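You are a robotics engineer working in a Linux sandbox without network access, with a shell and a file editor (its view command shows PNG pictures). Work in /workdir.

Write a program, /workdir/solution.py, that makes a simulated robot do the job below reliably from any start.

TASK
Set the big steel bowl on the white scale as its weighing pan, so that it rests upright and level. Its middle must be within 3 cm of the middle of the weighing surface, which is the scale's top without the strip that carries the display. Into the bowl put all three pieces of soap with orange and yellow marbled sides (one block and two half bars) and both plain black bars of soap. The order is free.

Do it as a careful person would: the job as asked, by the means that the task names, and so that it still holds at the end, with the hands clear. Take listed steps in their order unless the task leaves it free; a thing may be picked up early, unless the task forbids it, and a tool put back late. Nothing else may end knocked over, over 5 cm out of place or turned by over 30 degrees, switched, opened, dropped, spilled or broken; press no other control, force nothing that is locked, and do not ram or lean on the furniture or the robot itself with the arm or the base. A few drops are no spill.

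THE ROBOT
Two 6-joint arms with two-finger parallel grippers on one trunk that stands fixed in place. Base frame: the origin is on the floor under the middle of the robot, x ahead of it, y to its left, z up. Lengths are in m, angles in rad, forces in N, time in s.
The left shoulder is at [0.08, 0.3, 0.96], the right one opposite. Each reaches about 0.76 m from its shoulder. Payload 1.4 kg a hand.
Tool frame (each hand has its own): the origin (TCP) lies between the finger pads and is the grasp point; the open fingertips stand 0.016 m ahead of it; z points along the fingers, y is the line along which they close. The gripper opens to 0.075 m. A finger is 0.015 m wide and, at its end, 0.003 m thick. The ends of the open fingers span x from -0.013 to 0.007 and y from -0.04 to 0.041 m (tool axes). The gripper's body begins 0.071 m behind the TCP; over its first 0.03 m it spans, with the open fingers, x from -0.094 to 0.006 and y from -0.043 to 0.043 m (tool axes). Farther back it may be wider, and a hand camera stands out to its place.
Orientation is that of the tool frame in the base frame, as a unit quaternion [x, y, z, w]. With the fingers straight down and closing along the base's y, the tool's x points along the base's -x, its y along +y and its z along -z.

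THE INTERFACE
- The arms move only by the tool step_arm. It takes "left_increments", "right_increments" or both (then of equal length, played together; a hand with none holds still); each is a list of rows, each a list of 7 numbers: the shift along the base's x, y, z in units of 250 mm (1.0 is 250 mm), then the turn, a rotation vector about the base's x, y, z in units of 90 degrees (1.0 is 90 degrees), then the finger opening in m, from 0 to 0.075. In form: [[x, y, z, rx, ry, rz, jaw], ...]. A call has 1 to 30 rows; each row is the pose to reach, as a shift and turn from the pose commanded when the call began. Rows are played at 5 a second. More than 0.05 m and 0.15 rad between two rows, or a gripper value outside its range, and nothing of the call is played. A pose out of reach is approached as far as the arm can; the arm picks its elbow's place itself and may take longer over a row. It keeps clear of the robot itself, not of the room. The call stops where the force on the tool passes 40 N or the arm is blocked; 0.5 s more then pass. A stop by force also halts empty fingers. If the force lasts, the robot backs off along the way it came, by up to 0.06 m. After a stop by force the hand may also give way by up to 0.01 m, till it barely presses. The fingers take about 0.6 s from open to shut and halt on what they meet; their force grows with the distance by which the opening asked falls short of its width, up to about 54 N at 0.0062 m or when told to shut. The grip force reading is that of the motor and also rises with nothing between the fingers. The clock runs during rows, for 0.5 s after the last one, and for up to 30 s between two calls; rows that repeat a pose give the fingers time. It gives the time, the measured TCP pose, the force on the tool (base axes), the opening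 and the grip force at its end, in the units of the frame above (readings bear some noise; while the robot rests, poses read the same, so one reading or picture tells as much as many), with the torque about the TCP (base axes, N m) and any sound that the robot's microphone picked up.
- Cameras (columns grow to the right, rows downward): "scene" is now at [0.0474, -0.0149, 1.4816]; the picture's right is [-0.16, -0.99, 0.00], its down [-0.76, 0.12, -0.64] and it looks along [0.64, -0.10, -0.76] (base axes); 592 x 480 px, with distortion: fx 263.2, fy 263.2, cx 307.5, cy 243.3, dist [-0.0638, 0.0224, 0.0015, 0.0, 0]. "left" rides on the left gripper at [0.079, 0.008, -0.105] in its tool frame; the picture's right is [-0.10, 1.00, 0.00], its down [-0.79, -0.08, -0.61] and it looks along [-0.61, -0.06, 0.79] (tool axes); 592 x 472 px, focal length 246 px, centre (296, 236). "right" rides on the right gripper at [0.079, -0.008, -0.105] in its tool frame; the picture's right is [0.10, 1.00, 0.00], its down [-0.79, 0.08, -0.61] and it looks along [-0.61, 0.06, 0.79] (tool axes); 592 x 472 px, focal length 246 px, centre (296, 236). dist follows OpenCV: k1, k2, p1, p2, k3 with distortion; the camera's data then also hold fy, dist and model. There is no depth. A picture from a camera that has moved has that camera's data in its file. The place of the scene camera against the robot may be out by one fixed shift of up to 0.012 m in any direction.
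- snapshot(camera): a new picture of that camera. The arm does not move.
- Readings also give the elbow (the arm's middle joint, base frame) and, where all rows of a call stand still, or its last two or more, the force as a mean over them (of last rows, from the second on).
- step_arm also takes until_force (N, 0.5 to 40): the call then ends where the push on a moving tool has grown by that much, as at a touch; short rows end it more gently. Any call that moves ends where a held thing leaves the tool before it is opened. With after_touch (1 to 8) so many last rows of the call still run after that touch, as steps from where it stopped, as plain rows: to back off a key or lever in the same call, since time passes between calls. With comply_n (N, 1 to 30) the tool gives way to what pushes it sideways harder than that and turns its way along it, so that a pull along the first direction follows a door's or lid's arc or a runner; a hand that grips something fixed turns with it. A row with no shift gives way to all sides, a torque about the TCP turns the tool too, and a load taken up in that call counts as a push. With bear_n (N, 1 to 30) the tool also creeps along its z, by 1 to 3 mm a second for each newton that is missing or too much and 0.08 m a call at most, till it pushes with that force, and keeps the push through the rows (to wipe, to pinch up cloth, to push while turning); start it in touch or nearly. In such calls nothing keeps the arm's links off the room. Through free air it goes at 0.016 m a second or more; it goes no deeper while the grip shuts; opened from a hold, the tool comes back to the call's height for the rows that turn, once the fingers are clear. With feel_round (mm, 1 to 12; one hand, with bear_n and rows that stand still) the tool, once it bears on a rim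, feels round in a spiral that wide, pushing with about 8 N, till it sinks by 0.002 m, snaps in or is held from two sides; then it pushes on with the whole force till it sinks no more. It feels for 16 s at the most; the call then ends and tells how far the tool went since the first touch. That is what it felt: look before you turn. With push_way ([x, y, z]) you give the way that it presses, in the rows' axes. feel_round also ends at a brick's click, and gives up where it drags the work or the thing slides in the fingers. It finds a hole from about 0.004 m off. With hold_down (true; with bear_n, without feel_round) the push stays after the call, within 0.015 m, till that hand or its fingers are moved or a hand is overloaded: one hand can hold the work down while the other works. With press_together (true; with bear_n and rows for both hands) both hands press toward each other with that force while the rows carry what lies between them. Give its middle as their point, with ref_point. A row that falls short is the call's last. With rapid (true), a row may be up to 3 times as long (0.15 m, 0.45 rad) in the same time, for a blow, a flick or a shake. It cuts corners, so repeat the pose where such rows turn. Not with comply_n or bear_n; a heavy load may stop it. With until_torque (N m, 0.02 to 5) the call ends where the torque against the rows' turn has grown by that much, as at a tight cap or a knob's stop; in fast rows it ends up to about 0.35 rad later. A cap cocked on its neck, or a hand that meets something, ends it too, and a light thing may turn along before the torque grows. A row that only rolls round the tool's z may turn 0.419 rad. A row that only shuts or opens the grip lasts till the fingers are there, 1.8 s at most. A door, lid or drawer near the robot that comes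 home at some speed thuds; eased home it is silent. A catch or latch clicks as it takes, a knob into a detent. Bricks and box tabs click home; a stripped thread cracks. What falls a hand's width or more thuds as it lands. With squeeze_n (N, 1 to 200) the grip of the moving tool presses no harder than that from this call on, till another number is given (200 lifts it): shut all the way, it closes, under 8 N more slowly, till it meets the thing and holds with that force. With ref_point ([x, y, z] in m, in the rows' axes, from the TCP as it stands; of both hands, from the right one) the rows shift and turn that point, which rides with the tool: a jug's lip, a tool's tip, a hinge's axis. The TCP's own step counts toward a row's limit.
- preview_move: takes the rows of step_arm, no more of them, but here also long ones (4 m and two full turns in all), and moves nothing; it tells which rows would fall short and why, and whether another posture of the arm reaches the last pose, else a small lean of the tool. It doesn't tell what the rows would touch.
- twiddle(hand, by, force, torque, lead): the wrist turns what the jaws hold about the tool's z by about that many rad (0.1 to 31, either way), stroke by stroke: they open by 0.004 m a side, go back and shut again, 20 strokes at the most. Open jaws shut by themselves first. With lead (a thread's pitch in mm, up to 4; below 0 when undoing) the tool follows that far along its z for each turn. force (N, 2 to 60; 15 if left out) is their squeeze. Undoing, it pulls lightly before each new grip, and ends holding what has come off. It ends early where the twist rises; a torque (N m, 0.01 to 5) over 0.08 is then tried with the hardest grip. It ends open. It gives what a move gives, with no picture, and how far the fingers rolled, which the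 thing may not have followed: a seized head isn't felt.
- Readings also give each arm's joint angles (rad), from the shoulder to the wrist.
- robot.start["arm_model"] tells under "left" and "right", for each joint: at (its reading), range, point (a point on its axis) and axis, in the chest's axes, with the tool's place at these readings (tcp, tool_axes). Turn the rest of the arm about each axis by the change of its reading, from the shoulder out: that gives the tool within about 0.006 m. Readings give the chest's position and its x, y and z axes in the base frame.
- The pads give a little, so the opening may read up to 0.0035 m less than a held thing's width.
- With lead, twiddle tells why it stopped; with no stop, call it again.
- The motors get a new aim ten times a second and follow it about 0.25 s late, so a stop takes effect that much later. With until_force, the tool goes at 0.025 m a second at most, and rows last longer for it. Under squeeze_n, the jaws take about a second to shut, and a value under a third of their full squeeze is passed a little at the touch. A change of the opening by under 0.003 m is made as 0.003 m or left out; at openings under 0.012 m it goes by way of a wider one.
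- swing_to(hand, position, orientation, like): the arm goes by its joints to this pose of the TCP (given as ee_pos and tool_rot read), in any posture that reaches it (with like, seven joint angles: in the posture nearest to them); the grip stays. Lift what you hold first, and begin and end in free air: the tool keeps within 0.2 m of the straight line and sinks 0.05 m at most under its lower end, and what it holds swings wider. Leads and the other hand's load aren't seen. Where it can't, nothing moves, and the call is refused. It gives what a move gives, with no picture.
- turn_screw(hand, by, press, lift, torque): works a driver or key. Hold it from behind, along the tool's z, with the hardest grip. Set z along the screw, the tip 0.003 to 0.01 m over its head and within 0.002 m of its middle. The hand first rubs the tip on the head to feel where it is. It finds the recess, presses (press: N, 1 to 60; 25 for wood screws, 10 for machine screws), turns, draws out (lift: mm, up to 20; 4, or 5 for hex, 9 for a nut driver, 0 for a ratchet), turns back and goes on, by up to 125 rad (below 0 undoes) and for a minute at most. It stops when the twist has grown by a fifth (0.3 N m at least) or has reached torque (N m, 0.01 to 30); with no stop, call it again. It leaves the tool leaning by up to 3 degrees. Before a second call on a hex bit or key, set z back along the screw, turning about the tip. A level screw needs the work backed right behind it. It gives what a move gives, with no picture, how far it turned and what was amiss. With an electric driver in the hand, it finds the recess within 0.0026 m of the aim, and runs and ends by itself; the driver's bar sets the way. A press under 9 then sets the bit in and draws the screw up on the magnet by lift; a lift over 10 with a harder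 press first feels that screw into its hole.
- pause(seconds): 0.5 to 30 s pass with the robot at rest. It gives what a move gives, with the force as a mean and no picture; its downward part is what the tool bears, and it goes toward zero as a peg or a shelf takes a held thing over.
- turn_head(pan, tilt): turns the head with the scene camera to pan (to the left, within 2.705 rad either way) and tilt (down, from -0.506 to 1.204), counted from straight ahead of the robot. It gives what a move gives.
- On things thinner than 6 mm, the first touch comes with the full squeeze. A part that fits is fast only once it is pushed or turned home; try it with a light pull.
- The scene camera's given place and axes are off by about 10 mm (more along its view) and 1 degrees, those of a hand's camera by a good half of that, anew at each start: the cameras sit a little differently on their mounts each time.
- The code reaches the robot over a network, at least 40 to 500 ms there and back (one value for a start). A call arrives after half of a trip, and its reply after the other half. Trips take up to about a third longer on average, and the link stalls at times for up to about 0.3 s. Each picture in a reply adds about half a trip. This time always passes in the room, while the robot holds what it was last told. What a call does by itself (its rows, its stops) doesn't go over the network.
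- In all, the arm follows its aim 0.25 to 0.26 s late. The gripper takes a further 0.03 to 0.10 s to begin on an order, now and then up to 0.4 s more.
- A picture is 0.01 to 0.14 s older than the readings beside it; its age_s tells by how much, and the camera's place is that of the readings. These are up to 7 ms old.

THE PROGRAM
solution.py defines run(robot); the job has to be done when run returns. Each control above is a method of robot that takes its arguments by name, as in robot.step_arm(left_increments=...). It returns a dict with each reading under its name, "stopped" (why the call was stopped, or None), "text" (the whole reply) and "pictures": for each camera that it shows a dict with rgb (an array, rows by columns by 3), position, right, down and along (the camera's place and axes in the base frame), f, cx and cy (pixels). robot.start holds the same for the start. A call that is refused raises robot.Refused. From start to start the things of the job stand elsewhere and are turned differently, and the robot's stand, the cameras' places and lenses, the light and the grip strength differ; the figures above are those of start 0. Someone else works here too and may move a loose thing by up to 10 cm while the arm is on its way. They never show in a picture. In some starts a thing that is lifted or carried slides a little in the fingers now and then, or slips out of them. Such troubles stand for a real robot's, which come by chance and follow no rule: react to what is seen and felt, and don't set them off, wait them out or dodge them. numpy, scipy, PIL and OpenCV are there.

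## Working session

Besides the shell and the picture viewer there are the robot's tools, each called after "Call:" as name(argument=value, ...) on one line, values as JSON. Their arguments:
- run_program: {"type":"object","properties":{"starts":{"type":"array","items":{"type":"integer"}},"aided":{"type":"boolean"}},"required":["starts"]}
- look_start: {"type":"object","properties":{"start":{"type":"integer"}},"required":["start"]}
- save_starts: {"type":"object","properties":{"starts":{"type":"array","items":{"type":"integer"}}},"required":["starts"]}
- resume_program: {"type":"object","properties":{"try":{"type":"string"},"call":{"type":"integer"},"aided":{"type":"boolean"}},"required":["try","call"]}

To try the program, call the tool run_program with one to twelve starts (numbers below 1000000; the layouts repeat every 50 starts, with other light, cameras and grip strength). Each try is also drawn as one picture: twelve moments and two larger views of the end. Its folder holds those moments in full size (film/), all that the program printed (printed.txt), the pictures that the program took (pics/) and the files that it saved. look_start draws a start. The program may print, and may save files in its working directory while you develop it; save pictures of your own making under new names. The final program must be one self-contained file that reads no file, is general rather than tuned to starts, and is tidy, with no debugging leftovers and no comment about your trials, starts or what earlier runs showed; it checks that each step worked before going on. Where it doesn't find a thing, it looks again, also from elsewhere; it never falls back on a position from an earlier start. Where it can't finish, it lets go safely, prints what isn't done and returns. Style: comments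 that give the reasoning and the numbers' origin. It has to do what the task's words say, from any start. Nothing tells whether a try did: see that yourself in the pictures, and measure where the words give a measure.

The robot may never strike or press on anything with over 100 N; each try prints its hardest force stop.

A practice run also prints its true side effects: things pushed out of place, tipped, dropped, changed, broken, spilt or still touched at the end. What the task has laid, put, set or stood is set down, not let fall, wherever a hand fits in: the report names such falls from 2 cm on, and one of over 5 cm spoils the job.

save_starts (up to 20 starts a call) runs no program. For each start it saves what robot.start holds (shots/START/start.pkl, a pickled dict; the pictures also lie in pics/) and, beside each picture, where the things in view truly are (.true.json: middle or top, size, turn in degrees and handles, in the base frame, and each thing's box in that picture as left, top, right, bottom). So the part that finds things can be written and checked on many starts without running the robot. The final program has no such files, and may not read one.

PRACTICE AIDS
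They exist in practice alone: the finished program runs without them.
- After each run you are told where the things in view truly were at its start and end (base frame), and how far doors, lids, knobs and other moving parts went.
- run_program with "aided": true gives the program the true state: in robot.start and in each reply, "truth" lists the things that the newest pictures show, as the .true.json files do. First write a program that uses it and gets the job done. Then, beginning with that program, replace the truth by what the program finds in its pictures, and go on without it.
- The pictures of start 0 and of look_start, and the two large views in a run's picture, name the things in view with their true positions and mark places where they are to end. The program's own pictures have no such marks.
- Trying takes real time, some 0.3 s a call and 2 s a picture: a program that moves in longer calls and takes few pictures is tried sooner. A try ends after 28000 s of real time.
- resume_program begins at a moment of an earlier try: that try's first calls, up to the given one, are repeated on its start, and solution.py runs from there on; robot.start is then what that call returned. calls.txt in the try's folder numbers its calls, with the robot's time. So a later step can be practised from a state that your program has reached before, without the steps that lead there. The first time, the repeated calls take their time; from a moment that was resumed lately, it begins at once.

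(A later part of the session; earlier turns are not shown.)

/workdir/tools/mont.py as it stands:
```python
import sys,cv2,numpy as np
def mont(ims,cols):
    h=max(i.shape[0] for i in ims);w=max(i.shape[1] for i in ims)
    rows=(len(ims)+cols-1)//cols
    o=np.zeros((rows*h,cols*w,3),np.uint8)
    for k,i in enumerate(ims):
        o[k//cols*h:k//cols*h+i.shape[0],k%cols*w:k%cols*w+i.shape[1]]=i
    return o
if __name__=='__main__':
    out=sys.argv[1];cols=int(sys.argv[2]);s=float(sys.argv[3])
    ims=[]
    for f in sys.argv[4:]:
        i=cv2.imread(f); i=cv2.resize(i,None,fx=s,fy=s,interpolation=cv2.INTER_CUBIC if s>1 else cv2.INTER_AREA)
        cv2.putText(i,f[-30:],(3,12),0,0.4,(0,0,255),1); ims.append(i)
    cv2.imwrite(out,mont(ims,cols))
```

```bash
cd /workdir && cat src/p3.py
```

```text
# ----------------------------------------------------------------------------- kinematics

# Link lengths and joint ranges, as the robot's arm model gives them.
UPPER_ARM, FOREARM, ELBOW_KINK, WRIST_LINK = 0.264, np.hypot(0.245, 0.06), np.arctan2(0.06, 0.245), 0.074
SHOULDER_OUT = 0.02
WRIST_TO_TCP = np.array([0.044, 0.0, 0.1663])
WRIST_RANGE = np.array([1.535, 1.535, 2.059])                  # pitch, yaw and roll, either way
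POINTING_AHEAD = np.array([[0.0, 0.0, 1.0], [0.0, 1.0, 0.0], [-1.0, 0.0, 0.0]])


def shoulder(side):
    return np.array([0.06, 0.3 * side, 0.96])


def joints_for(side, position, axes):
    """The six joint angles for a pose, and the length by which the arm could still stretch."""
    x, z = axes[..., 0], axes[..., 2]
    wrist = position - axes @ WRIST_TO_TCP - shoulder(side)
    swing = np.arctan2(wrist[..., 1], wrist[..., 0])
    c, s = np.cos(swing), np.sin(swing)
    pitch = np.arctan2(-z[..., 2], z[..., 0] * c + z[..., 1] * s)
    yaw = np.arcsin(np.clip(z[..., 1] * c - z[..., 0] * s, -1, 1))
    out = np.hypot(wrist[..., 0], wrist[..., 1]) - SHOULDER_OUT - WRIST_LINK * np.cos(pitch)
    up = wrist[..., 2] + WRIST_LINK * np.sin(pitch)
    span = np.hypot(out, up)
    bend = np.arccos(np.clip((span ** 2 - UPPER_ARM ** 2 - FOREARM ** 2) / (2 * UPPER_ARM * FOREARM), -1, 1))
    lift = np.arctan2(out, up) - np.arctan2(FOREARM * np.sin(bend), UPPER_ARM + FOREARM * np.cos(bend))
    unrolled = -vector(np.sin(pitch) * c, np.sin(pitch) * s, np.cos(pitch))
    roll = np.arctan2((np.cross(unrolled, x) * z).sum(-1), (unrolled * x).sum(-1))
    flex = pitch - (lift + bend + ELBOW_KINK - np.pi / 2)
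    return np.stack([swing, lift, bend, flex, yaw, roll], -1), UPPER_ARM + FOREARM - span


def pose_for(side, joints):
    swing, lift, bend, flex, yaw, roll = np.moveaxis(joints, -1, 0)
    pitch = lift + bend + ELBOW_KINK + flex - np.pi / 2
    out = SHOULDER_OUT + UPPER_ARM * np.sin(lift) + FOREARM * np.sin(lift + bend) + WRIST_LINK * np.cos(pitch)
    up = UPPER_ARM * np.cos(lift) + FOREARM * np.cos(lift + bend) - WRIST_LINK * np.sin(pitch)
    axes = about(2, swing) @ about(1, pitch) @ about(2, yaw) @ POINTING_AHEAD @ about(2, roll)
    return shoulder(side) + vector(out * np.cos(swing), out * np.sin(swing), up) + axes @ WRIST_TO_TCP, axes


def joint_slack(joints):
    """What is left of the tightest joint's range, at 0.1 m per rad so that it compares with lengths."""
    return 0.1 * np.minimum((WRIST_RANGE - abs(joints[..., 3:])).min(-1), 2.6 - joints[..., 2])


def hand_shape(opening):
    """The hand as spheres in the tool frame: centres and radii. The first FINGER_SPHERES are fingers."""
    spheres = []
    for way in (1, -1):
        for t in (0, 0.1, 0.2, 0.32, 0.45, 0.6, 0.8, 1):        # from the tip of the wedge to its base
            radius = 0.0015 + 0.009 * t ** 1.5
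            front, back = 0.006 - 0.002 * t - radius, -0.003 - 0.087 * t + radius
            spheres += [(x, way * (opening / 2 + radius), 0.015 - 0.076 * t, radius)
                        for x in (front, (front + back) / 2, back)]
    spheres += [(x, y, -0.086, 0.017) for x in (-0.079, -0.044, -0.009) for y in (-0.03, -0.01, 0.01, 0.03)]
    spheres += [(-0.044, 0, z, 0.035) for z in (-0.12, -0.145, -0.17)]                     # wrist
    spheres += [(x, 0, -0.123 + 0.12 * x, 0.007) for x in np.arange(-0.005, 0.07, 0.01)]   # camera stalk
    spheres += [(0.085, 0, -0.113, 0.021)]                                                 # camera
    spheres = np.array(spheres)
    return spheres[:, :3], spheres[:, 3]


FINGER_SPHERES = 48
# The finger's outline as its own camera sees it: x, distance outside the pad's face, z.
FINGER_OUTLINE = np.array([[-41, 0, -38], [-7.3, 0, 12], [8, 0.8, 14.5], [8.3, 7.2, -17.3], [6.5, 19.4, -41]]) / 1000


# ------------------------------------------------------------------------------------ arms

class Arm:
    """One arm. It is told true poses and allows for how far its readings were seen to be off."""

    def __init__(self, robot, name):
        self.robot, self.name, self.side = robot, name, 1 if name == 'left' else -1
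        self.note(robot.start)
        self.aim = self.reading                                # the pose last commanded
        self.opening = OPEN                                    # the opening last commanded
        self.load = np.zeros((0, 3))                           # points of what it holds, tool frame
        self.held_width = 0.0
        self.shift, self.twist = np.zeros(3), np.eye(3)        # from the pose read to the true one
        self.looks = 0
        picture, (position, axes) = robot.start['pictures'][name], self.reading
        self.camera_at = (picture['position'] - position) @ axes
        self.camera_axes = axes.T @ np.array([picture[way] for way in ('right', 'down', 'along')]).T
        self.calibrate_camera(picture)

    def note(self, reply):
        self.reading = (np.array(reply[self.name + '_ee_pos']),
                        Rotation.from_quat(reply[self.name + '_tool_rot']).as_matrix())
        self.width = reply[self.name + '_gripper_width']

    @property
    def pose(self):
        return self.reading[0] + self.shift, self.twist @ self.reading[1]

    def as_read(self, position, axes):
        return position - self.shift, self.twist.T @ axes

    def slack(self, position, axes):
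        """How far within the arm's reach a pose lies."""
        joints, spare = joints_for(self.side, *self.as_read(position, axes))
        return np.minimum(spare, joint_slack(joints))

    def within_reach(self, position, axes):
        """Draw a command back from beyond full stretch, where the robot would discard it."""
        for _ in range(3):
            beyond = 0.001 - joints_for(self.side, position, axes)[1]
            if beyond > 0:
                outward = position - axes @ WRIST_TO_TCP - shoulder(self.side) + WRIST_LINK * UP
                position = position - outward / length(outward) * beyond
        return position, axes

    def play(self, poses, pace=0.03, hold=0):
        """Command poses (as read) in turn, at most pace per row; hold adds rows at the last one."""
        path = [self.aim]
        for position, axes in (self.within_reach(*pose) for pose in poses):
            start, start_axes = path[-1]
            turn = turn_between(start_axes, axes)
            count = int(np.ceil(max(length(position - start) / pace, length(turn) / (4 * pace), 0.01)))
            path += [(start + (position - start) * k / count, rotation(turn * k / count) @ start_axes)
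                     for k in range(1, count + 1)]
        path = path[1:] + path[-1:] * hold
        for at in range(0, len(path), 30):
            part = path[at:at + 30]
            rows = [[*(position - self.aim[0]) / 0.25, *turn_between(self.aim[1], axes) / (np.pi / 2), self.opening]
                    for position, axes in part]
            reply = self.robot.step_arm(**{self.name + '_increments': rows})
            self.note(reply)
            # After a stop or a row out of reach the robot counts on from where the hand is.
            self.aim = self.reading if reply['stopped'] or 'out of reach' in reply['text'] else part[-1]
            if len(self.load) and self.width < self.held_width / 2:
                self.load = self.load[:0]
                raise Setback('it slipped out of the fingers')
            if reply['stopped']:
                raise Setback('the arm was stopped: %s' % reply['stopped'])

    def set_opening(self, opening, give=0.0):
        """Move the fingers; give lifts the command meanwhile, as the arm stops pressing down."""
        self.opening = float(np.clip(opening, 0, OPEN))
        self.play([(self.aim[0] + give * UP, self.aim[1])], hold=4)

    def move(self, position, axes, pace=0.015, tolerance=0.002):
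        """Go straight to a pose and work off the sag. Gives the distance that is left."""
        goal, goal_axes = self.as_read(position, axes)
        for attempt in range(4):
            miss, turn = goal - self.reading[0], turn_between(self.reading[1], goal_axes)
            if attempt and length(miss) < tolerance and length(turn) < 0.02:
                break
            gain = 0.8 if attempt else 1.0
            lead = self.aim[0] + gain * miss - goal
            # The arm is a spring of about 0.3 N per mm: this bound keeps a blocked hand under 10 N.
            lead *= min(1, 0.03 / (length(lead) + 1e-9))
            lead_turn = np.clip(turn_between(goal_axes, rotation(gain * turn) @ self.aim[1]), -0.1, 0.1)
            self.play([(goal + lead, rotation(lead_turn) @ goal_axes)], pace)
        return length(goal - self.reading[0])

    def feel(self, way, distance):
        """Step along a way till the hand stops following. Tells whether it met anything.

        The force readings drown in the joints' friction, but a light touch halts the soft arm.
        """
        step, gone = 0.005, [0.0]
        start = self.reading[0]
        while gone[-1] < distance:
            self.play([(self.aim[0] + step * way, self.aim[1])])
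            gone.append((self.reading[0] - start) @ way)
            # Friction may swallow the first two steps. After that a free hand makes 90 % of each.
            if len(gone) > 4 and gone[-1] - gone[-3] < 1.1 * step:
                return True
        return False

    def take(self, points, least, most):
        """Shut the fingers on a thing, given by its points, and check its width between them."""
        self.set_opening(0)
        if not least < self.width < most:
            raise Setback('the fingers shut to %.0f mm' % (1000 * self.width))
        position, axes = self.pose
        self.load, self.held_width = (points - position) @ axes, self.width

    def let_go(self, opening, give=0.0):
        self.load = self.load[:0]
        self.set_opening(opening, give)

    def travel(self, position, axes, room):
        """Go to a pose in an arc that keeps the hand and its load clear of the room's things."""
        first, last = (joints_for(self.side, *pose)[0] for pose in (self.reading, self.as_read(position, axes)))
        centres, radii = hand_shape(max(self.width, self.opening))
        coarse = np.r_[0:FINGER_SPHERES:4, 2:FINGER_SPHERES:7, FINGER_SPHERES:len(radii):2, -1]
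        load = self.load[::max(1, len(self.load) // 30)]
        centres, radii = np.vstack([centres[coarse], load]), np.r_[radii[coarse], np.zeros(len(load))]
        t = (1 - np.cos(np.linspace(0, np.pi, 20)[1:])) / 2     # closer together near both ends
        bows = np.sin(np.pi * np.outer(t, (1, 2, 3)))

        def arcs(trials):
            return first + np.outer(t, last - first) + bows @ trials.reshape(-1, 3, 6)

        def cost(trials):
            joints = arcs(trials)
            at, turned = pose_for(self.side, joints)
            points = placed(centres, at + self.shift, self.twist @ turned)
            gaps = (np.minimum(room.gap(points), room.stock_gap(points)) - radii).min(-1)
            # 35 mm covers the sag and the corners that the lagging arm cuts.
            return (300 * np.square(short_of(0.035, gaps)).sum(1) + 30 * short_of(0.006, joint_slack(joints)).sum(1)
                    + 3 * short_of(min(0.3, first[2], last[2]), joints[..., 2]).sum(1)
                    + length(np.diff(at, axis=1)).sum(1) + 0.15 * np.square(trials).sum(1))

        raised = np.zeros(18)
        raised[1] = -0.25 * min(1, 8 * length(position - self.pose[0]))
        best, _ = minimise(cost, raised, np.repeat([0.14, 0.07, 0.04], 6), 12, 150)
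        path = list(zip(*pose_for(self.side, arcs(best)[0])))
        self.play([(at + 0.006 * UP, turned) for at, turned in path])       # the arm hangs about 6 mm low

    def look(self, picture=None):
        """A view from the hand's camera, with the hand itself and its load masked."""
        picture = picture or self.robot.snapshot(camera=self.name)['pictures'][self.name]
        position, axes = self.pose
        view = View(picture, position + axes @ self.camera_at, axes @ self.camera_axes)
        centres, radii = hand_shape(self.width)
        lumps = centres[:, None] + radii[:, None, None] * NORMALS
        half = FINGER_SPHERES // 2
        for part in (lumps[:half], lumps[half:FINGER_SPHERES], self.load):
            if len(part):
                view.hide(placed(part.reshape(-1, 3), position, axes), 4)
        view.hide(placed(CORNERS * (0.1, 0.12, 0.04) + (-0.04, 0, -0.076), position, axes), 4)
        return view

    def calibrate_camera(self, picture):
        """Find where the camera really sits, from the open fingers in a picture: it may be 8 mm off."""
        view = View(picture, self.camera_at, self.camera_axes)
        t = np.linspace(0, len(FINGER_OUTLINE) - 1, 41)
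        line = np.array([np.interp(t, range(len(FINGER_OUTLINE)), part) for part in FINGER_OUTLINE.T]).T
        fingers = np.array([(line + (0, OPEN / 2, 0)) * (1, way, 1) for way in (1, -1)])
        ends = fingers[:, :-1].reshape(-1, 3), fingers[:, 1:].reshape(-1, 3)
        best = np.zeros(3)
        for blur, spread in ((3, 0.005), (0, 0.0015)):
            best, lowest = minimise(lambda some: -view.along(*(end - some[:, None] for end in ends), blur)[0].mean(1),
                                    best, [spread] * 3, 8, 400)
        if -lowest > 0.3:                                      # the fingers score 0.4 to 0.65
            self.camera_at = self.camera_at + best

    def locate(self, pivot, score):
        """Fit a thing that is expected at pivot to the hand's view, in all six degrees of freedom.

        score(centres, turns, blur) rates poses of the thing. Gives the score and the motion
        (shift, turn about pivot) from where the thing was expected to where it shows.
        """
        doubt = np.array([0.012, 0.012, 0.008, 0.04, 0.04, 0.12]) * (1 if self.looks else 1.6)

        def cost(blur):
            return lambda some: (0.008 * np.square(some / doubt).sum(1)
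                                 - score(pivot + some[:, :3], rotation(some[:, 3:]), blur))

        coarse = [minimise(cost(4), np.zeros(6), doubt * scale, 7, 500)[0] for scale in (0.5, 1, 1.5, 2)]
        middle = [minimise(cost(2), start, doubt * 0.35, 9, 250)[0] for start in coarse]
        best, _ = min((minimise(cost(0), start, doubt * 0.15, 10, 200) for start in middle), key=lambda fit: fit[1])
        best, lowest = minimise(cost(0), best, doubt * 0.1, 16, 250)
        return -lowest, best[:3], rotation(best[3:])

    def learn(self, pivot, shift, turn):
        """The thing at pivot showed moved by this much, so the hand is off by the opposite."""
        position, axes = self.pose
        self.shift = pivot + turn.T @ (position - pivot - shift) - self.reading[0]
        self.twist = turn.T @ self.twist
        self.looks += 1
```

```bash
cd /workdir && cat src/p4.py
```

```text
# -------------------------------------------------------------------------------- planning

class Room:
    """What is known of the bench: its front edge, the scale, the bowl and the soap."""

    def __init__(self, front, scale, bowl, pieces=(), pile=()):
        self.front, self.scale, self.bowl = front, scale, bowl
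        self.pieces, self.pile = list(pieces), list(pile)      # on the bench, and in the bowl

    @property
    def pan(self):
        """The middle of the weighing surface."""
        return self.scale.centre + self.scale.axes @ (-DISPLAY_STRIP / 2, 0, SCALE[2] / 2)

    def without(self, *pieces):
        return Room(self.front, self.scale, self.bowl, [p for p in self.pieces if p not in pieces], self.pile)

    def level_at(self, places):
        """The height of what a thing would stand on at these places."""
        over_scale = self.scale.gap(vector(places[..., 0], places[..., 1], self.scale.centre[2])) < 0
        return np.where(over_scale, self.scale.top, BENCH)

    def gap(self, points):
        gaps = points[..., 2] - BENCH
        for thing in [self.scale, self.bowl] + self.pieces + self.pile:
            if thing is not None:
                gaps = np.minimum(gaps, thing.gap(points))
        return gaps

    def stock_gap(self, points):
        """Distance from where other soap may stand: anywhere behind the strip, but not in the bowl."""
        gaps = np.maximum(self.front + STOCK_FROM - points[..., 0], points[..., 2] - BENCH - STOCK_HEIGHT)
        if self.bowl is not None:
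            gaps = np.maximum(gaps, 0.17 - length((points - self.bowl.foot)[..., :2]))
        return gaps


class Grip:
    """How to take a piece: the hand's pose on it, the way back from there, and the opening."""

    def __init__(self, position, axes, back, width, cost):
        self.position, self.axes, self.back, self.width, self.cost = position, axes, back, width, cost
        self.opening = opening_for(width)

    def turn(self, pivot, angle):
        turn = about(2, angle)
        self.position = pivot + turn @ (self.position - pivot)
        self.axes, self.back = turn @ self.axes, turn @ self.back


def opening_for(width):
    return min(OPEN, width + 0.028)


NEAR, STAND_OFF = 0.033, 0.06        # the fingertips are just clear of a piece, and well clear of it


def plan_grip(arm, room, piece, quarter, lean):
    """A grip with the fingers heading along one of the piece's four level directions.

    lean is the tilt wished for. Leaning forward, the hand takes the near end and can lay the
    piece down flat; leaning back, it takes the far end and the piece hangs deep into the bowl.
    """
    heading = piece.yaw + quarter * np.pi / 2
    run, width = piece.size[quarter % 2], piece.size[1 - quarter % 2]
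    ahead = about(2, heading)[:, 0]
    centres, radii = hand_shape(opening_for(width))
    finger = np.arange(len(radii)) < FINGER_SPHERES
    under = [other for other in room.pieces if other.gap(piece.centre - UP * (piece.size[2] / 2 + 0.005)) < 0]
    others, skin = room.without(piece, *under), piece.skin()[::3]
    wish = np.array([lean, 0, 0, -np.sign(lean) * max(0, run / 2 - 0.019),
                     max(0, piece.size[2] / 2 - 0.014), lean * 0.6])

    def unpack(trials):
        tilt, bank, skew, along, height, slope = trials.T
        return (piece.centre + along[:, None] * ahead + height[:, None] * UP, hand_axes(heading + skew, tilt, bank),
                hand_axes(heading + skew, slope, bank) @ -UP)

    def cost(trials):
        position, axes, back = unpack(trials)
        total = abs(trials - wish) @ (0.02, 0.05, 0.04, 0.6, 0.4, 0.005)
        # The fingertips must reach far enough down the piece, but not to what it lies on.
        tips = placed(hand_shape(width)[0][:FINGER_SPHERES], position, axes)[..., 2].reshape(len(trials), 2, -1).min(2)
        total += 4 * short_of(piece.bottom + 0.007, tips.min(1)) + 4 * short_of(tips.max(1), piece.top - 0.014)
        total += 4 * short_of(abs(trials[:, 3]), run / 2 - 0.014) + short_of(abs(trials[:, 1:3]), 0.27).sum(1)
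        total += short_of(abs(trials[:, 5]), 0.7)
        for away in (0, NEAR, STAND_OFF):
            at = position + away * back
            points = placed(centres, at, axes)
            margin = np.where(finger & (points[..., 2] < piece.top), 0.003, 0.016)
            total += 6 * short_of(0.01, arm.slack(at, axes))
            total += 4 * short_of(margin + radii, others.gap(points)).max(1)
            total += 4 * short_of(0.016, others.bowl.gap(points) - radii).max(1)
            total += 3 * short_of(0.006 + radii, piece.gap(points)).max(1)
            for other in under:
                total += 2 * short_of(0.01 + radii, other.gap(points))[:, ~finger].max(1)
            # Where there may be stock the hand stays out if it can, the more so away from the piece.
            stock = room.stock_gap(points) - radii
            total += 0.25 * short_of(0.015, stock).max(1)
            total += 2 * (short_of(0.02, stock) * ramp(piece.gap(points), 0.075, 0.1)).max(1)
            if away:
                total += 3 * short_of(0.006, others.gap(skin + away * back[:, None] + 0.004 * UP).min(1))
        return total

    best, lowest = minimise(cost, wish, [0.3, 0.08, 0.14, 0.008, 0.004, 0.3], 14, 120)
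    return Grip(*(part[0] for part in unpack(best[None])), width, lowest)


class Lay:
    """How to lay a piece into the bowl: the hand's pose at the touch, and the way back from it."""

    def __init__(self, position, axes, back, cost):
        self.position, self.axes, self.back, self.cost = position, axes, back, cost


FEEL_FROM = 0.045        # the hand feels its way over this length, as the pile is known only roughly


def plan_lay(arm, room, load, width):
    """The pose that brings the middle of a held piece lowest in the bowl.

    Whatever height is left at the release the piece may still slide or topple down. The bowl is
    at the end of the arm's reach, so the hand comes in tilted, its camera outside the rim.
    """
    bowl, middle = room.bowl, load.mean(0)
    centres, radii = hand_shape(width + 0.014)
    lengthwise = np.linalg.svd(load - middle, full_matrices=False)[2][0]
    bearing = np.arctan2(*(bowl.foot - shoulder(arm.side))[1::-1])

    def unpack(trials):
        heading, tilt, roll, slope = trials.T[:4]
        return (bowl.foot + trials[:, 4:] @ about(2, bearing).T, hand_axes(bearing + heading, tilt) @ about(2, roll),
                hand_axes(bearing + heading, slope) @ -UP)

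    def clearance(points):
        return np.min([bowl.above_floor(points)] + [other.gap(points) for other in room.pile], 0)

    def cost(trials):
        position, axes, back = unpack(trials)
        piece = placed(load, position, axes)
        height = (position + axes @ middle - bowl.foot)[:, 2]
        upright = abs(axes @ lengthwise)[:, 2]
        # Rolled far, one finger would be under the piece; nearly upright, the piece would stay standing.
        total = height + 0.012 * abs(trials[:, 2]) + 0.3 * short_of(upright, 0.8) + 0.01 * upright
        touch = clearance(piece).min(1)
        total += 6 * short_of(0, touch) + 0.4 * abs(touch)
        # Pressed on its steep wall, the bowl tips at about 2 N.
        total += 2 * short_of(length((piece - bowl.foot)[..., :2]).max(1), 0.095) + short_of(abs(trials[:, 3]), 0.7)
        for away in (0, FEEL_FROM / 2, FEEL_FROM, 0.085, 0.13):
            at = position + away * back
            points = placed(centres, at, axes)
            total += 6 * short_of(0.007, arm.slack(at, axes))
            total += 4 * short_of(0.008 + radii, bowl.gap(points)).max(1)
            if away < FEEL_FROM:
                total += 2 * short_of(radii, room.without(*room.pieces).gap(points)).max(1)
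            if away:
                moved = piece + away * back[:, None]
                gaps = np.min([bowl.gap(moved)] + [other.gap(moved) for other in room.pile], 0)
                total += 3 * short_of(min(away / 4, 0.015), gaps.min(1))
        return total

    starts = [[0, 0.8, roll, 0.3, -0.035, across, 0.08] for roll, across in
              ((0, 0), (0, 0.04), (0, -0.04), (1.5, 0), (-1.5, 0))]
    spread = [0.25, 0.15, 0.3, 0.2, 0.02, 0.015, 0.015]
    best, _ = min((minimise(cost, start, spread, 7, 100) for start in starts), key=lambda fit: fit[1])
    best, lowest = minimise(cost, best, np.multiply(spread, 0.4), 12, 120)
    return Lay(*(part[0] for part in unpack(best[None])), lowest)


def plan_transfer(arm, room, piece):
    """Of all ways to grip a piece, the one that is safest to take and lets it down lowest."""
    grips = [plan_grip(arm, room, piece, quarter, lean) for quarter in range(4) for lean in (0.7, -0.25, -0.7)
             if piece.size[1 - quarter % 2] < OPEN - 0.012]
    best = min(grip.cost for grip in grips)
    grips = sorted((grip for grip in grips if grip.cost < best + 0.03), key=lambda grip: grip.cost)[:4]
    return min(grips, key=lambda grip: grip.cost + plan_lay(arm, room, (piece.skin() - grip.position) @ grip.axes,
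                                                            grip.width).cost)


def resting_guess(kind, points, room):
    """Where a piece that is let go with these surface points will lie: down flat from its low end."""
    middle = points.mean(0)
    lengthwise = np.linalg.svd(points - middle, full_matrices=False)[2][0]
    lengthwise *= np.sign(lengthwise[2])
    long, wide, _ = SOAP[kind]
    level = lengthwise * (1, 1, 0) / (length(lengthwise[:2]) + 1e-9)
    centre = middle + (level - lengthwise) * long / 2 * (1, 1, 0)
    under = [centre[2] - room.bowl.above_floor(centre)]
    under += [other.top for other in room.pile if other.gap(vector(*centre[:2], other.centre[2])) < 0]
    tall = min(wide, 0.04) if kind != 'black bar' else SOAP[kind][2]
    centre[2] = min(middle[2], max(under) + tall / 2 + 0.005)
    return Box(kind, centre, np.arctan2(level[1], level[0]), (long + 0.01, wide + 0.006, tall))


def rim_grip(foot, bearing, tilt):
    """The hand's pose on the bowl's wall at a bearing from its middle, and the way up that wall."""
    wall = about(2, bearing) @ about(1, 0.22)                  # the wall leans out by about 13 degrees
    axes = wall @ hand_axes(np.pi / 2, tilt)
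    rim = foot + about(2, bearing) @ (0.122, 0, RIM_HEIGHT)
    return rim - 0.026 * wall[..., 2], axes, wall[..., 2]


def plan_carry(arm, bowl, goal):
    """Bearings of the grip where the bowl is taken and set down, and the hand's tilt."""
    def cost(trials):
        total = abs(trials - (-1.75, -1.75, 0.72)) @ (0.01, 0.01, 0.06)
        for foot, bearing in ((bowl.foot, trials[:, 0]), (goal, trials[:, 1])):
            position, axes, up = rim_grip(foot, bearing, trials[:, 2])
            for away in (0, 0.08):
                total += 3 * short_of(0.025, arm.slack(position + away * up, axes))
        return total
    return minimise(cost, [-1.75, -1.75, 0.72], [0.3, 0.3, 0.1], 8)[0]
```

```bash
cd /workdir && cat src/p5.py; cat dev/harness.py; cat tools/lib.py
```

```text
# ------------------------------------------------------------------------------------- job

class Job:
    def __init__(self, robot):
        self.robot = robot
        self.arms = self.left, self.right = Arm(robot, 'left'), Arm(robot, 'right')
        self.room = Room(None, None, None)
        self.camera_shift = None                               # the head camera's error along its view
        self.retrying = False

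    @property
    def missing(self):
        """How many pieces of each kind are not in the bowl yet."""
        counts = {kind: WANTED[kind] - sum(piece.kind == kind for piece in self.room.pile) for kind in WANTED}
        return {kind: count for kind, count in counts.items() if count}

    @staticmethod
    def parking(arm):
        """Beside the bench's work area and out of the head camera's view."""
        return vector(0.25, 0.5 * arm.side, 1.1), hand_axes(0.7 * arm.side, 0.6)

    def raise_arms(self):
        """The hands begin low before the bench, so they rise before they go sideways."""
        for arm in self.arms:
            x, y, _ = arm.reading[0]
            arm.play([(vector(x - 0.04, y, 1.02), hand_axes(0, 0.3)), (vector(x - 0.03, y, 1.12), hand_axes(0, 0.7)),
                      self.parking(arm)])

    def park(self):
        for arm in self.arms:
            if length(arm.pose[0] - self.parking(arm)[0]) > 0.07:
                arm.travel(*self.parking(arm), self.room)

    # ---------------------------------------------------------------------------- looking

    def judged(self, view):
        view.judge_colours(bench_grid(self.room.front + 0.02, 0.06, 0.02))
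        return view

    def head_view(self):
        view = View(self.robot.snapshot(camera='scene')['pictures']['scene'])
        if self.camera_shift is not None:
            view.position = view.position + self.camera_shift
        return view

    def find_station(self, view, held_at=None):
        """Find the bench's edge, the scale and the bowl, and mask the bowl. Tells whether all show."""
        room = self.room
        room.front = room.front or find_front(view)
        if room.front is None:
            return False
        self.judged(view)
        room.scale = room.scale or find_scale(view, room.front)
        bowl = room.scale and find_bowl(view, room, held_at)
        if not bowl:
            return False
        if self.camera_shift is None:
            self.camera_shift = range_error(view, room.scale, bowl)
            view.position = view.position + self.camera_shift
            room.front, room.scale = find_front(view), refine_scale(view, room.scale)[0]
            bowl = refine_bowl(view, bowl.foot, 0.008)[0]
        view.hide(bowl.skin(), 2)
        scale = find_scale(view, room.front, room.scale)
        room.scale, room.bowl = scale or room.scale, bowl
        return scale is not None

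    def survey(self):
        """Look over the bench with the hands out of the way."""
        self.park()
        for pan, tilt in ((0, 0.9), (0.3, 0.8), (-0.3, 0.8), (0, 1.1)):
            self.robot.turn_head(pan=pan, tilt=tilt)
            view = self.head_view()
            if self.find_station(view):
                self.room.pieces = find_pieces(view, self.room, self.missing)
                if len(self.room.pieces) == sum(self.missing.values()):
                    return
        if self.room.bowl is None:
            raise Setback('the scale and the bowl are not in sight')

    def check_place(self, name, fits, shift, arm):
        """A thing that shows well away from its place may have been moved. Only when the head camera
        has seen it there once more is the difference taken for the hand's own error."""
        if not fits or length(shift) > (0.055 if self.retrying or len(arm.load) else 0.022):
            raise Setback('the %s is not where it was seen' % name)

    def sight_bowl(self, arm):
        """Set the arm's error from the bowl's rim. Gives how far off the hand was."""
        view, centre = arm.look(), self.room.bowl.foot + UP * RIM_HEIGHT
        score, shift, turn = arm.locate(centre, lambda centres, turns, blur: rim_score(view, centres, turns, blur))
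        self.check_place('bowl', score > 0.3, shift, arm)
        before = arm.pose[0]
        arm.learn(centre, shift, rotation(np.cross(UP, turn[:, 2])))       # a circle shows no yaw
        return length(arm.pose[0] - before)

    def sight_piece(self, arm, piece):
        """Set the arm's error and the piece's yaw from a close view. Gives how far off the hand was."""
        view = self.judged(arm.look())
        quarters = (0, 1) if piece.size[2] == piece.size.max() else (0,)    # from afar, an upright piece looks square
        fits = []
        for yaw in piece.yaw + np.pi / 2 * np.array(quarters):
            fits.append((*arm.locate(piece.centre, lambda centres, turns, blur: box_score(
                view, colour_of(piece.kind), centres, turns @ about(2, yaw), piece.size, blur)), yaw))
        score, shift, turn, yaw = max(fits, key=lambda fit: fit[0])
        self.check_place(piece.kind, score > 0.5, shift, arm)
        tilt, before = rotation(np.cross(UP, turn[:, 2])), arm.pose[0]
        turned = yaw + turn_between(tilt, turn)[2] - piece.yaw
        piece.yaw += turned
        arm.learn(piece.centre, shift, tilt)
        return length(arm.pose[0] - before) + 0.03 * abs(turned)

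    # --------------------------------------------------------------------------- the bowl

    def bowl_goal(self):
        """The pan's middle. If that is at the end of the left arm's reach, up to 14 mm nearer."""
        far = length((self.room.pan - shoulder(1))[:2])
        return self.room.pan - (np.clip(0.3 * (far - 0.62), 0, 0.014), 0, 0)

    def bowl_is_set(self):
        """Within 22 mm of the middle: 3 cm are allowed, and the pictures may be some millimetres out."""
        return length(self.room.bowl.foot - self.room.pan) < 0.022

    def set_bowl(self):
        arm, room = self.right, self.room
        take, put, tilt = plan_carry(arm, room.bowl, self.bowl_goal())
        position, axes, up = rim_grip(room.bowl.foot, take, tilt)
        arm.set_opening(OPEN)
        arm.travel(position + 0.08 * up, axes, room)
        for _ in range(3):
            arm.move(position + 0.08 * up, axes)
            if self.sight_bowl(arm) < 0.005:
                break
        arm.move(position + 0.04 * up, axes)
        arm.move(position, axes)
        unloaded = (arm.aim[0] - arm.reading[0]) * UP
        arm.take(room.bowl.skin(), 0.004, 0.03)
        lift = UP * (room.pan[2] - room.bowl.foot[2] + 0.03)
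        arm.move(position + lift, axes, 0.01, 0.005)
        position, axes, up = rim_grip(self.bowl_goal(), put, tilt)
        arm.move(position + 0.03 * UP, axes, 0.015, 0.003)
        # Held at one side, the bowl droops by about 3 degrees, which lowers its middle by 6 mm.
        if self.find_station(self.head_view(), room.pan[2] + 0.03 - 0.006):
            position = position + (self.bowl_goal() - room.bowl.foot) * (1, 1, 0)
            arm.move(position + 0.03 * UP, axes, 0.015, 0.003)
        arm.feel(-UP, 0.045)
        arm.play([(arm.aim[0] * (1, 1, 0) + arm.reading[0] * UP + unloaded, arm.aim[1])], 0.008)
        room.bowl = Bowl(self.bowl_goal())
        arm.let_go(0.045)
        arm.play([(arm.aim[0] + 0.09 * up, arm.aim[1])], 0.015)

    # --------------------------------------------------------------------------- the soap

    def next_piece(self):
        """The top piece of the first kind that is wanted: the block, which would fall farthest
        if it toppled, needs the empty bowl, and the flat black bars lie best on top."""
        if not self.room.pieces:
            raise Setback('no more soap is in sight')
        return min(self.room.pieces, key=lambda piece: (list(WANTED).index(piece.kind), -piece.top))

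    def pick(self, arm, piece):
        room = self.room
        grip = plan_transfer(arm, room, piece)
        arm.set_opening(OPEN)
        arm.travel(grip.position + STAND_OFF * grip.back, grip.axes, room)
        for _ in range(4):
            arm.move(grip.position + STAND_OFF * grip.back, grip.axes)
            yaw = piece.yaw
            off = self.sight_piece(arm, piece)
            turn = about(2, piece.yaw - yaw)
            grip.position = piece.centre + turn @ (grip.position - piece.centre)
            grip.axes, grip.back = turn @ grip.axes, turn @ grip.back
            if abs(piece.yaw - yaw) > 0.2:
                grip = plan_transfer(arm, room, piece)
                arm.travel(grip.position + STAND_OFF * grip.back, grip.axes, room)
            if off < 0.005:
                break
        arm.set_opening(grip.opening)
        arm.move(grip.position + STAND_OFF / 2 * grip.back, grip.axes)
        arm.move(grip.position, grip.axes, 0.01)
        arm.take(piece.skin(), grip.width - 0.009, grip.width + 0.007)
        self.room = room.without(piece)
        arm.move(grip.position + STAND_OFF * grip.back + 0.004 * UP, grip.axes, 0.01, 0.006)
        return grip

    def lay(self, arm, kind):
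        room = self.room
        lay = plan_lay(arm, room, arm.load, arm.held_width)
        lowest = placed(arm.load, lay.position, lay.axes)[:, 2].min()
        above = lay.position + lay.back * (room.bowl.foot[2] + RIM_HEIGHT + 0.02 - lowest) / lay.back[2]
        arm.travel(above, lay.axes, room)
        for _ in range(2):
            arm.move(above, lay.axes, tolerance=0.004)
            if self.sight_bowl(arm) < 0.006:
                break
        arm.move(lay.position + (FEEL_FROM + 0.02) * lay.back, lay.axes)
        arm.play([(arm.aim[0] - 0.02 * lay.back, arm.aim[1])], 0.01)
        touched = arm.feel(-lay.back, FEEL_FROM + 0.015)
        room.pile.append(resting_guess(kind, placed(arm.load, *arm.pose), room))
        arm.let_go(arm.held_width + 0.018, 0.008 if touched else 0)
        arm.move(above, lay.axes, 0.01, 0.01)

    def transfer(self):
        piece = self.next_piece()
        self.pick(self.left, piece)
        self.lay(self.left, piece.kind)

    def recover(self):
        self.retrying = True
        for arm in self.arms:
            if length(arm.pose[0] - self.parking(arm)[0]) > 0.07:
                if len(arm.load):
                    arm.feel(-UP, 0.2)
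                arm.let_go(max(arm.opening, arm.width + 0.02))
                arm.play([(arm.aim[0] + 0.06 * UP, arm.aim[1])], 0.015)


def run(robot):
    job = Job(robot)
    job.raise_arms()
    for _ in range(11):
        try:
            job.survey()
            if not job.bowl_is_set():
                job.set_bowl()
            elif job.missing:
                job.transfer()
            else:
                print('The bowl stands on the scale with all five pieces of soap in it.')
                return
            job.retrying = False
        except Setback as setback:
            print('Looking again, because %s.' % setback)
            job.recover()
    job.park()
    print('Not done.')


# ---- development harness (not part of the final program)
import pickle, time as _time, traceback as _tb
np.set_printoptions(precision=3, suppress=True, linewidth=200)
LOG = []; ST = dict(calls=0, truth=None, t=0)
def P(*a):
    print('[%d|%.0f]' % (ST['calls'], ST['t']), *a, file=DBG); DBG.flush()
DBG = open('debug.txt', 'w')
def mm(v): return np.round(np.array(v) * 1000).astype(int)
def dg(v): return np.round(np.degrees(v), 1)
class Spy:
    def __init__(s, r): s.r = r; s.start = r.start; s.Refused = r.Refused; ST['truth'] = r.start.get('truth')
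    def __getattr__(s, name):
        def call(**k):
            a = getattr(s.r, name)(**k); ST['calls'] += 1; ST['t'] = a.get('time', ST['t'])
            if name == 'snapshot':
                ST['truth'] = a.get('truth'); ST['pic'] = list(a['pictures'].values())[0]
            extra = [l for l in a['text'].split('\n') if name != 'snapshot' and l.strip() and not any(k in l for k in ('ee_pos','tool_rot','ft_force','wrist_torque','gripper_width','grasp_force','joint angles','elbow','chest','head pan','joints allow','time:','mean force'))]
            if extra or a.get('stopped'): P('   !!', a.get('stopped'), extra)
            return a
        return call
def tru(*names):
    return [(o['name'][:14], mm(o.get('centre', o.get('top'))).tolist(), o.get('yaw'), o.get('tilt')) for o in ST['truth'] or [] if any(n in o['name'] for n in names)]
def wrap(owner, name, before=None, after=None):
    f = getattr(owner, name) if owner else globals()[name]
    def g(*a, **k):
        c = before(*a, **k) if before else None
        r = f(*a, **k)
        if after: after(r, c, *a, **k)
        return r
    if owner: setattr(owner, name, g)
    else: globals()[name] = g
def pose_txt(p, R):
    z = R[:, 2]; return 'p%s head %.0f tilt %.0f bank %.0f' % (mm(p), np.degrees(np.arctan2(-R[1, 0] + z[1], -R[0, 0] + z[0])), np.degrees(np.arccos(-z[2])), np.degrees(np.arcsin(R[2, 1])))
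import copy
def _survey(r, c, j):
    R = j.room
    P('SURVEY pan', mm(R.pan), 'bowl-pan', mm(R.bowl.foot - R.pan), 'yaw', dg(R.scale.yaw), ' '.join('%s%s%d/%d' % (p.kind[-8:].strip()[:4], mm(p.centre - R.pan * (1, 1, 0)).tolist(), int(np.degrees(p.yaw) % 180), int(p.size[2] * 1000)) for p in R.pieces).replace(', ', ','))
    if ST['truth']: P('   truth', ' '.join('%s%s%s' % (o[0][:3] + o[0][-1], o[1], (int(o[2]), o[3])) for o in tru('bowl', 'pan', 'marbled', 'tar')).replace(', ', ','))
    LOG.append(dict(what='survey', pic=ST['pic'], truth=ST['truth'], room=copy.deepcopy(R), shift=j.camera_shift, call=ST['calls']))
wrap(Job, 'survey', after=_survey)
def _st(r, c, j, view, held=None):
    if held or not r:
        P('   station', r, j.room.bowl and mm(j.room.bowl.foot - j.room.pan), tru('bowl')); LOG.append(dict(what='survey', label='held' if held else 'lost', pic=ST['pic'], truth=ST['truth'], room=copy.deepcopy(j.room), shift=j.camera_shift, call=ST['calls']))
wrap(Job, 'find_station', after=_st)
def _look(v, c, arm, *a):
    ST['look'] = dict(pic=ST['pic'], truth=ST['truth'], position=v.position, axes=v.axes, seen=np.packbits(v.seen > 0), pose=arm.pose, reading=arm.reading, looks=arm.looks, call=ST['calls'], fits=[], load=arm.load, width=arm.width)
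wrap(Arm, 'look', after=_look)
def _loc(r, c, arm, pivot, score):
    P('   fit %.2f' % r[0], mm(r[1]), dg(Rotation.from_matrix(r[2]).as_rotvec())); ST['look']['fits'].append((pivot, *r))
wrap(Arm, 'locate', after=_loc)
def _pre(j, arm, piece=None): return copy.deepcopy((j.room, piece))
def _sight(name):
    f = getattr(Job, name)
    def g(j, arm, *a):
        c = copy.deepcopy((j.room, a[0] if a else None))
        try:
            r = f(j, arm, *a); P('  ', name, 'off', mm(r) if np.ndim(r) == 0 else r, 'hand err', mm(arm.shift), dg(Rotation.from_matrix(arm.twist).as_rotvec())); return r
        finally: LOG.append(dict(ST['look'], what=name, room=c[0], piece=c[1], arm=arm.name))
    setattr(Job, name, g)
_sight('sight_bowl'); _sight('sight_piece')
wrap(None, 'plan_transfer', after=lambda g, c, arm, room, piece, *a: P('GRIP', piece.kind, 'rel', mm(g.position - piece.centre), pose_txt(g.position, g.axes), 'w', mm(g.width), 'back', g.back, 'cost %.3f' % g.cost))
wrap(Job, 'lay', before=lambda *a: ST.update(lay=1), after=lambda *a: ST.update(lay=0))
def _lay(l, c, arm, room, load, *a):
    if len(arm.load): P('LAY', pose_txt(l.position - room.bowl.foot, l.axes), 'mid', mm(l.position + l.axes @ load.mean(0) - room.bowl.foot), 'back', l.back, 'cost %.3f' % l.cost); ST['layplan'] = l
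wrap(None, 'plan_lay', after=_lay)
wrap(None, 'plan_carry', after=lambda r, c, *a: P('CARRY', dg(r)))
def _move(r, c, arm, p, R, *a, **k):
    if r > 0.004: P('   move miss', mm(p - arm.pose[0]), 'lead', mm(arm.aim[0] - arm.reading[0]), 'slack', mm(arm.slack(p, R)))
wrap(Arm, 'move', after=_move)
def _play(r, c, arm, *a, **k):
    if 'trace' in ST: ST['trace'].append(arm.reading[0])
wrap(Arm, 'play', after=_play)
def _feel(r, c, arm, way, *a, **k):
    T = np.array(ST.pop('trace')); P('   feel', r, np.round(np.diff(T @ way) * 1000, 1).tolist(), 'at', mm(arm.pose[0]), 'side', mm((T[-1] - T[0]) - way * ((T[-1] - T[0]) @ way)))
    if ST.get('lay'): P('   above plan', mm(arm.pose[0] - ST['layplan'].position))
wrap(Arm, 'feel', before=lambda arm, *a, **k: ST.update(trace=[arm.reading[0]]), after=_feel)
def peek(arm, label):
    if PEEK:
        arm.robot.snapshot(camera=arm.name); LOG.append(dict(what='peek', label=label, pic=ST['pic'], truth=ST['truth'], pose=arm.pose, call=ST['calls'], load=arm.load, camera=(arm.camera_at, arm.camera_axes), width=arm.width))
        if ST['truth']:
            near = sorted(tru('marbled', 'tar') if arm.name == 'left' else tru('bowl'), key=lambda o: length(np.array(o[1]) / 1000 - arm.pose[0]))[:1]
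            P('   peek', label, near, 'believed mid', mm(arm.pose[0] + arm.pose[1] @ arm.load.mean(0)) if len(arm.load) else '')
wrap(Arm, 'take', before=lambda arm, *a: peek(arm, 'before'), after=lambda r, c, arm, *a: (P('   took', mm(arm.width)), peek(arm, 'took')))
wrap(Arm, 'let_go', before=lambda arm, *a: peek(arm, 'release'), after=lambda r, c, arm, *a: peek(arm, 'released'))
wrap(Job, 'recover', before=lambda *a: P('SETBACK', _tb.format_exc().strip().split('\n')[-1]))
_run = run
def run(robot):
    global PEEK
    PEEK = bool(robot.start.get('truth')); t0 = _time.process_time()
    try: _run(Spy(robot))
    finally:
        P('END cpu %.0f' % (_time.process_time() - t0))
        for e in LOG:
            for k in ('room', 'piece'):
                if e.get(k) is not None: e[k] = flat(e[k])
        pickle.dump(LOG, open('log.pkl', 'wb'))
def flat(o):
    if isinstance(o, (Room, Box, Bowl)): return {'_c': type(o).__name__, **{k: flat(v) for k, v in o.__dict__.items()}}
    return [flat(x) for x in o] if isinstance(o, list) else o
import sys,pickle,json,glob,time
sys.path.insert(0,'/workdir/tools')
from mont import mont
src=''.join(open(f).read() for f in sorted(glob.glob('/workdir/src/p?.py')))
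open('/tmp/cat.py','w').write(src);exec(compile(src,'/tmp/cat.py','exec'))
np.set_printoptions(precision=3,suppress=True,linewidth=200)
def start(n): return pickle.load(open(f'/workdir/shots/{n}/start.pkl','rb'))
def truth(n):
    d=json.load(open(f'/workdir/shots/{n}/pics/000_scene.true.json'));return d if isinstance(d,list) else d['things']
def T(t,name): return [o for o in t if name in o['name']]
def bgr(v,s=1,g=1):
    return cv2.resize((255*np.clip(v.rgb[...,::-1],0,1)**g).astype(np.uint8),None,fx=s,fy=s,interpolation=cv2.INTER_CUBIC)
def seg(im,v,A,B,col,s=1):
    a,b=[((v.pixels(np.array(P))+.5)*s-.5)*16 for P in(A,B)]
    for p,q in zip(a,b):
        if abs(np.r_[p,q]).max()<1e6:cv2.line(im,tuple(map(int,p)),tuple(map(int,q)),col,1,cv2.LINE_AA,4)
E12=[(a,b) for a in range(8) for b in range(a+1,8) if bin(a^b).count('1')==1]
def drawbox(im,v,b,col,s=1):
    C=b.corners();seg(im,v,C[[a for a,_ in E12]],C[[a for _,a in E12]],col,s)
def drawrim(im,v,foot,col,s=1):
    a=np.linspace(0,2*np.pi,80)
    for r in(RIM_OUTER,RIM_INNER):
        P=vector(r*np.cos(a),r*np.sin(a),RIM_HEIGHT)+foot;seg(im,v,P[:-1:2],P[1::2],col,s)
def true_room(t,bowl_on=True):
    pan=np.array(T(t,'pan')[0]['top']);o=pan*[1,1,0];k=[x for x in t if x['name']=='marbled soap bar'][0]
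    P=[Box('marbled block',k['centre'],np.radians(k['yaw']+28+90),[.045,.034,.089]),
       Box('marbled half bar',o+[-.066,.29,.916],np.radians(72),[.09,.024,.0375]),Box('marbled half bar',o+[-.067,.289,.879],np.radians(72),[.09,.024,.0375]),
       Box('black bar',o+[-.022,.147,.9005],np.pi/2,[.087,.057,.027]),Box('black bar',o+[-.026,.141,.8735],np.pi/2,[.087,.057,.027])]
    b=np.array(T(t,'bowl')[0]['centre'])
    return Room(pan[0]-.122,Box('scale',o+[.018,0,.869],0,SCALE),Bowl(pan if bowl_on else [b[0],b[1],BENCH]),P)
def true_stock(pan):
    o=pan*[1,1,0];return [Box('',o+[.016,.312,.901],0,[.06,.108,.082]),Box('',o+[.136,.444,.893],0,[.3,.09,.066]),Box('',o+[.205,.229,.893],0,[.3,.088,.066]),Box('',o+[.22,.34,.893],0,[.3,.09,.066])]
class Fake:
    def __init__(s,n): s.start=start(n)
def describe(R):
    z=R[:,2];return f'tilt {np.degrees(np.arccos(-z[2])):.0f}'
def parked():
    out=[]
    for d in sorted(glob.glob('/workdir/runs/012_start*')):
        L=pickle.load(open(d+'/log.pkl','rb'));n=int(d.split('start')[1]);out.append((n,L['scene']['pictures']['scene']))
    for n in(1,5,15):
        L=pickle.load(open(f'/workdir/runs/007_start{n}/log.pkl','rb'))
        out.append((n,[e for e in L[1:] if 'scene' in e.get('pictures',{})][0]['pictures']['scene']))
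    return out
def unflat(o):
    if isinstance(o,dict) and '_c' in o:
        r=object.__new__(globals()[o['_c']]);r.__dict__.update({k:unflat(v) for k,v in o.items() if k!='_c'});return r
    return [unflat(x) for x in o] if isinstance(o,list) else o
def log(d):
    L=pickle.load(open(d+'/log.pkl','rb'))
    for e in L:
        e['run']=d
        for k in('room','piece'):
            if k in e:e[k]=unflat(e[k])
    return L
def view_of(e):
    if e['what']=='survey':
        v=View(e['pic']);v.position=v.position+(0 if e['shift'] is None else e['shift']);return v
    if e['what']=='peek':
        p,R=e['pose'];return View(e['pic'],p+R@e['camera'][0],R@e['camera'][1])
    v=View(e['pic'],e['position'],e['axes']);v.seen=np.unpackbits(e['seen'])[:v.seen.size].reshape(v.seen.shape).astype(np.float32);return v
def drawpose(im,v,c,R,size,col,s=1):
    C=placed(CORNERS*size,c,R);seg(im,v,C[[a for a,_ in E12]],C[[a for _,a in E12]],col,s)
def drawring(im,v,c,R,col,s=1):
    a=np.linspace(0,2*np.pi,120)
    for r in(RIM_OUTER,RIM_INNER):
        P=placed(vector(r*np.cos(a),r*np.sin(a),0),c,R);k=((P-v.position)@v.axes)[:,2]>0.02;k=k[:-1:2]&k[1::2];seg(im,v,P[:-1:2][k],P[1::2][k],col,s)
def picture(e):
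    v=view_of(e);im=bgr(v,1,0.8)
    if e['what']=='survey':
        im=bgr(v,2);r=e['room'];drawrim(im,v,r.bowl.foot,(0,255,0),2);drawbox(im,v,r.scale,(0,0,255),2)
        for b in r.pieces:drawbox(im,v,b,(255,0,0),2)
        c=(v.pixels(r.pan+[0,0.1,0])*2).astype(int);im=im[max(0,c[1]-260):c[1]+212,max(0,c[0]-296):c[0]+296]
    elif e['what']=='peek':
        if len(e['load']):
            for q in v.pixels(placed(e['load'],*e['pose'])).astype(int):cv2.circle(im,tuple(map(int,q)),1,(255,0,0),-1)
    else:
        im[v.seen<.5]=im[v.seen<.5]*.6+(60,0,60)
        if e['fits']:
            k=int(np.argmax([f[1] for f in e['fits']]));pv,sc,sh,tu=e['fits'][k][:4]
            if e['what']=='sight_bowl':drawring(im,v,pv,np.eye(3),(0,0,255));drawring(im,v,pv+sh,tu,(0,255,0))
            else:
                p=e['piece'];drawpose(im,v,pv,p.axes,p.size,(0,0,255));drawpose(im,v,pv+sh,tu@about(2,p.yaw+k*np.pi/2),p.size,(0,255,0))
            cv2.putText(im,'%.2f'%sc,(3,40),0,.6,(0,255,255),2)
    cv2.putText(im,'%s %d %s'%(e['run'][-9:],e['call'],e.get('label',e['what'])),(3,18),0,.6,(0,255,255),2)
    return im
```

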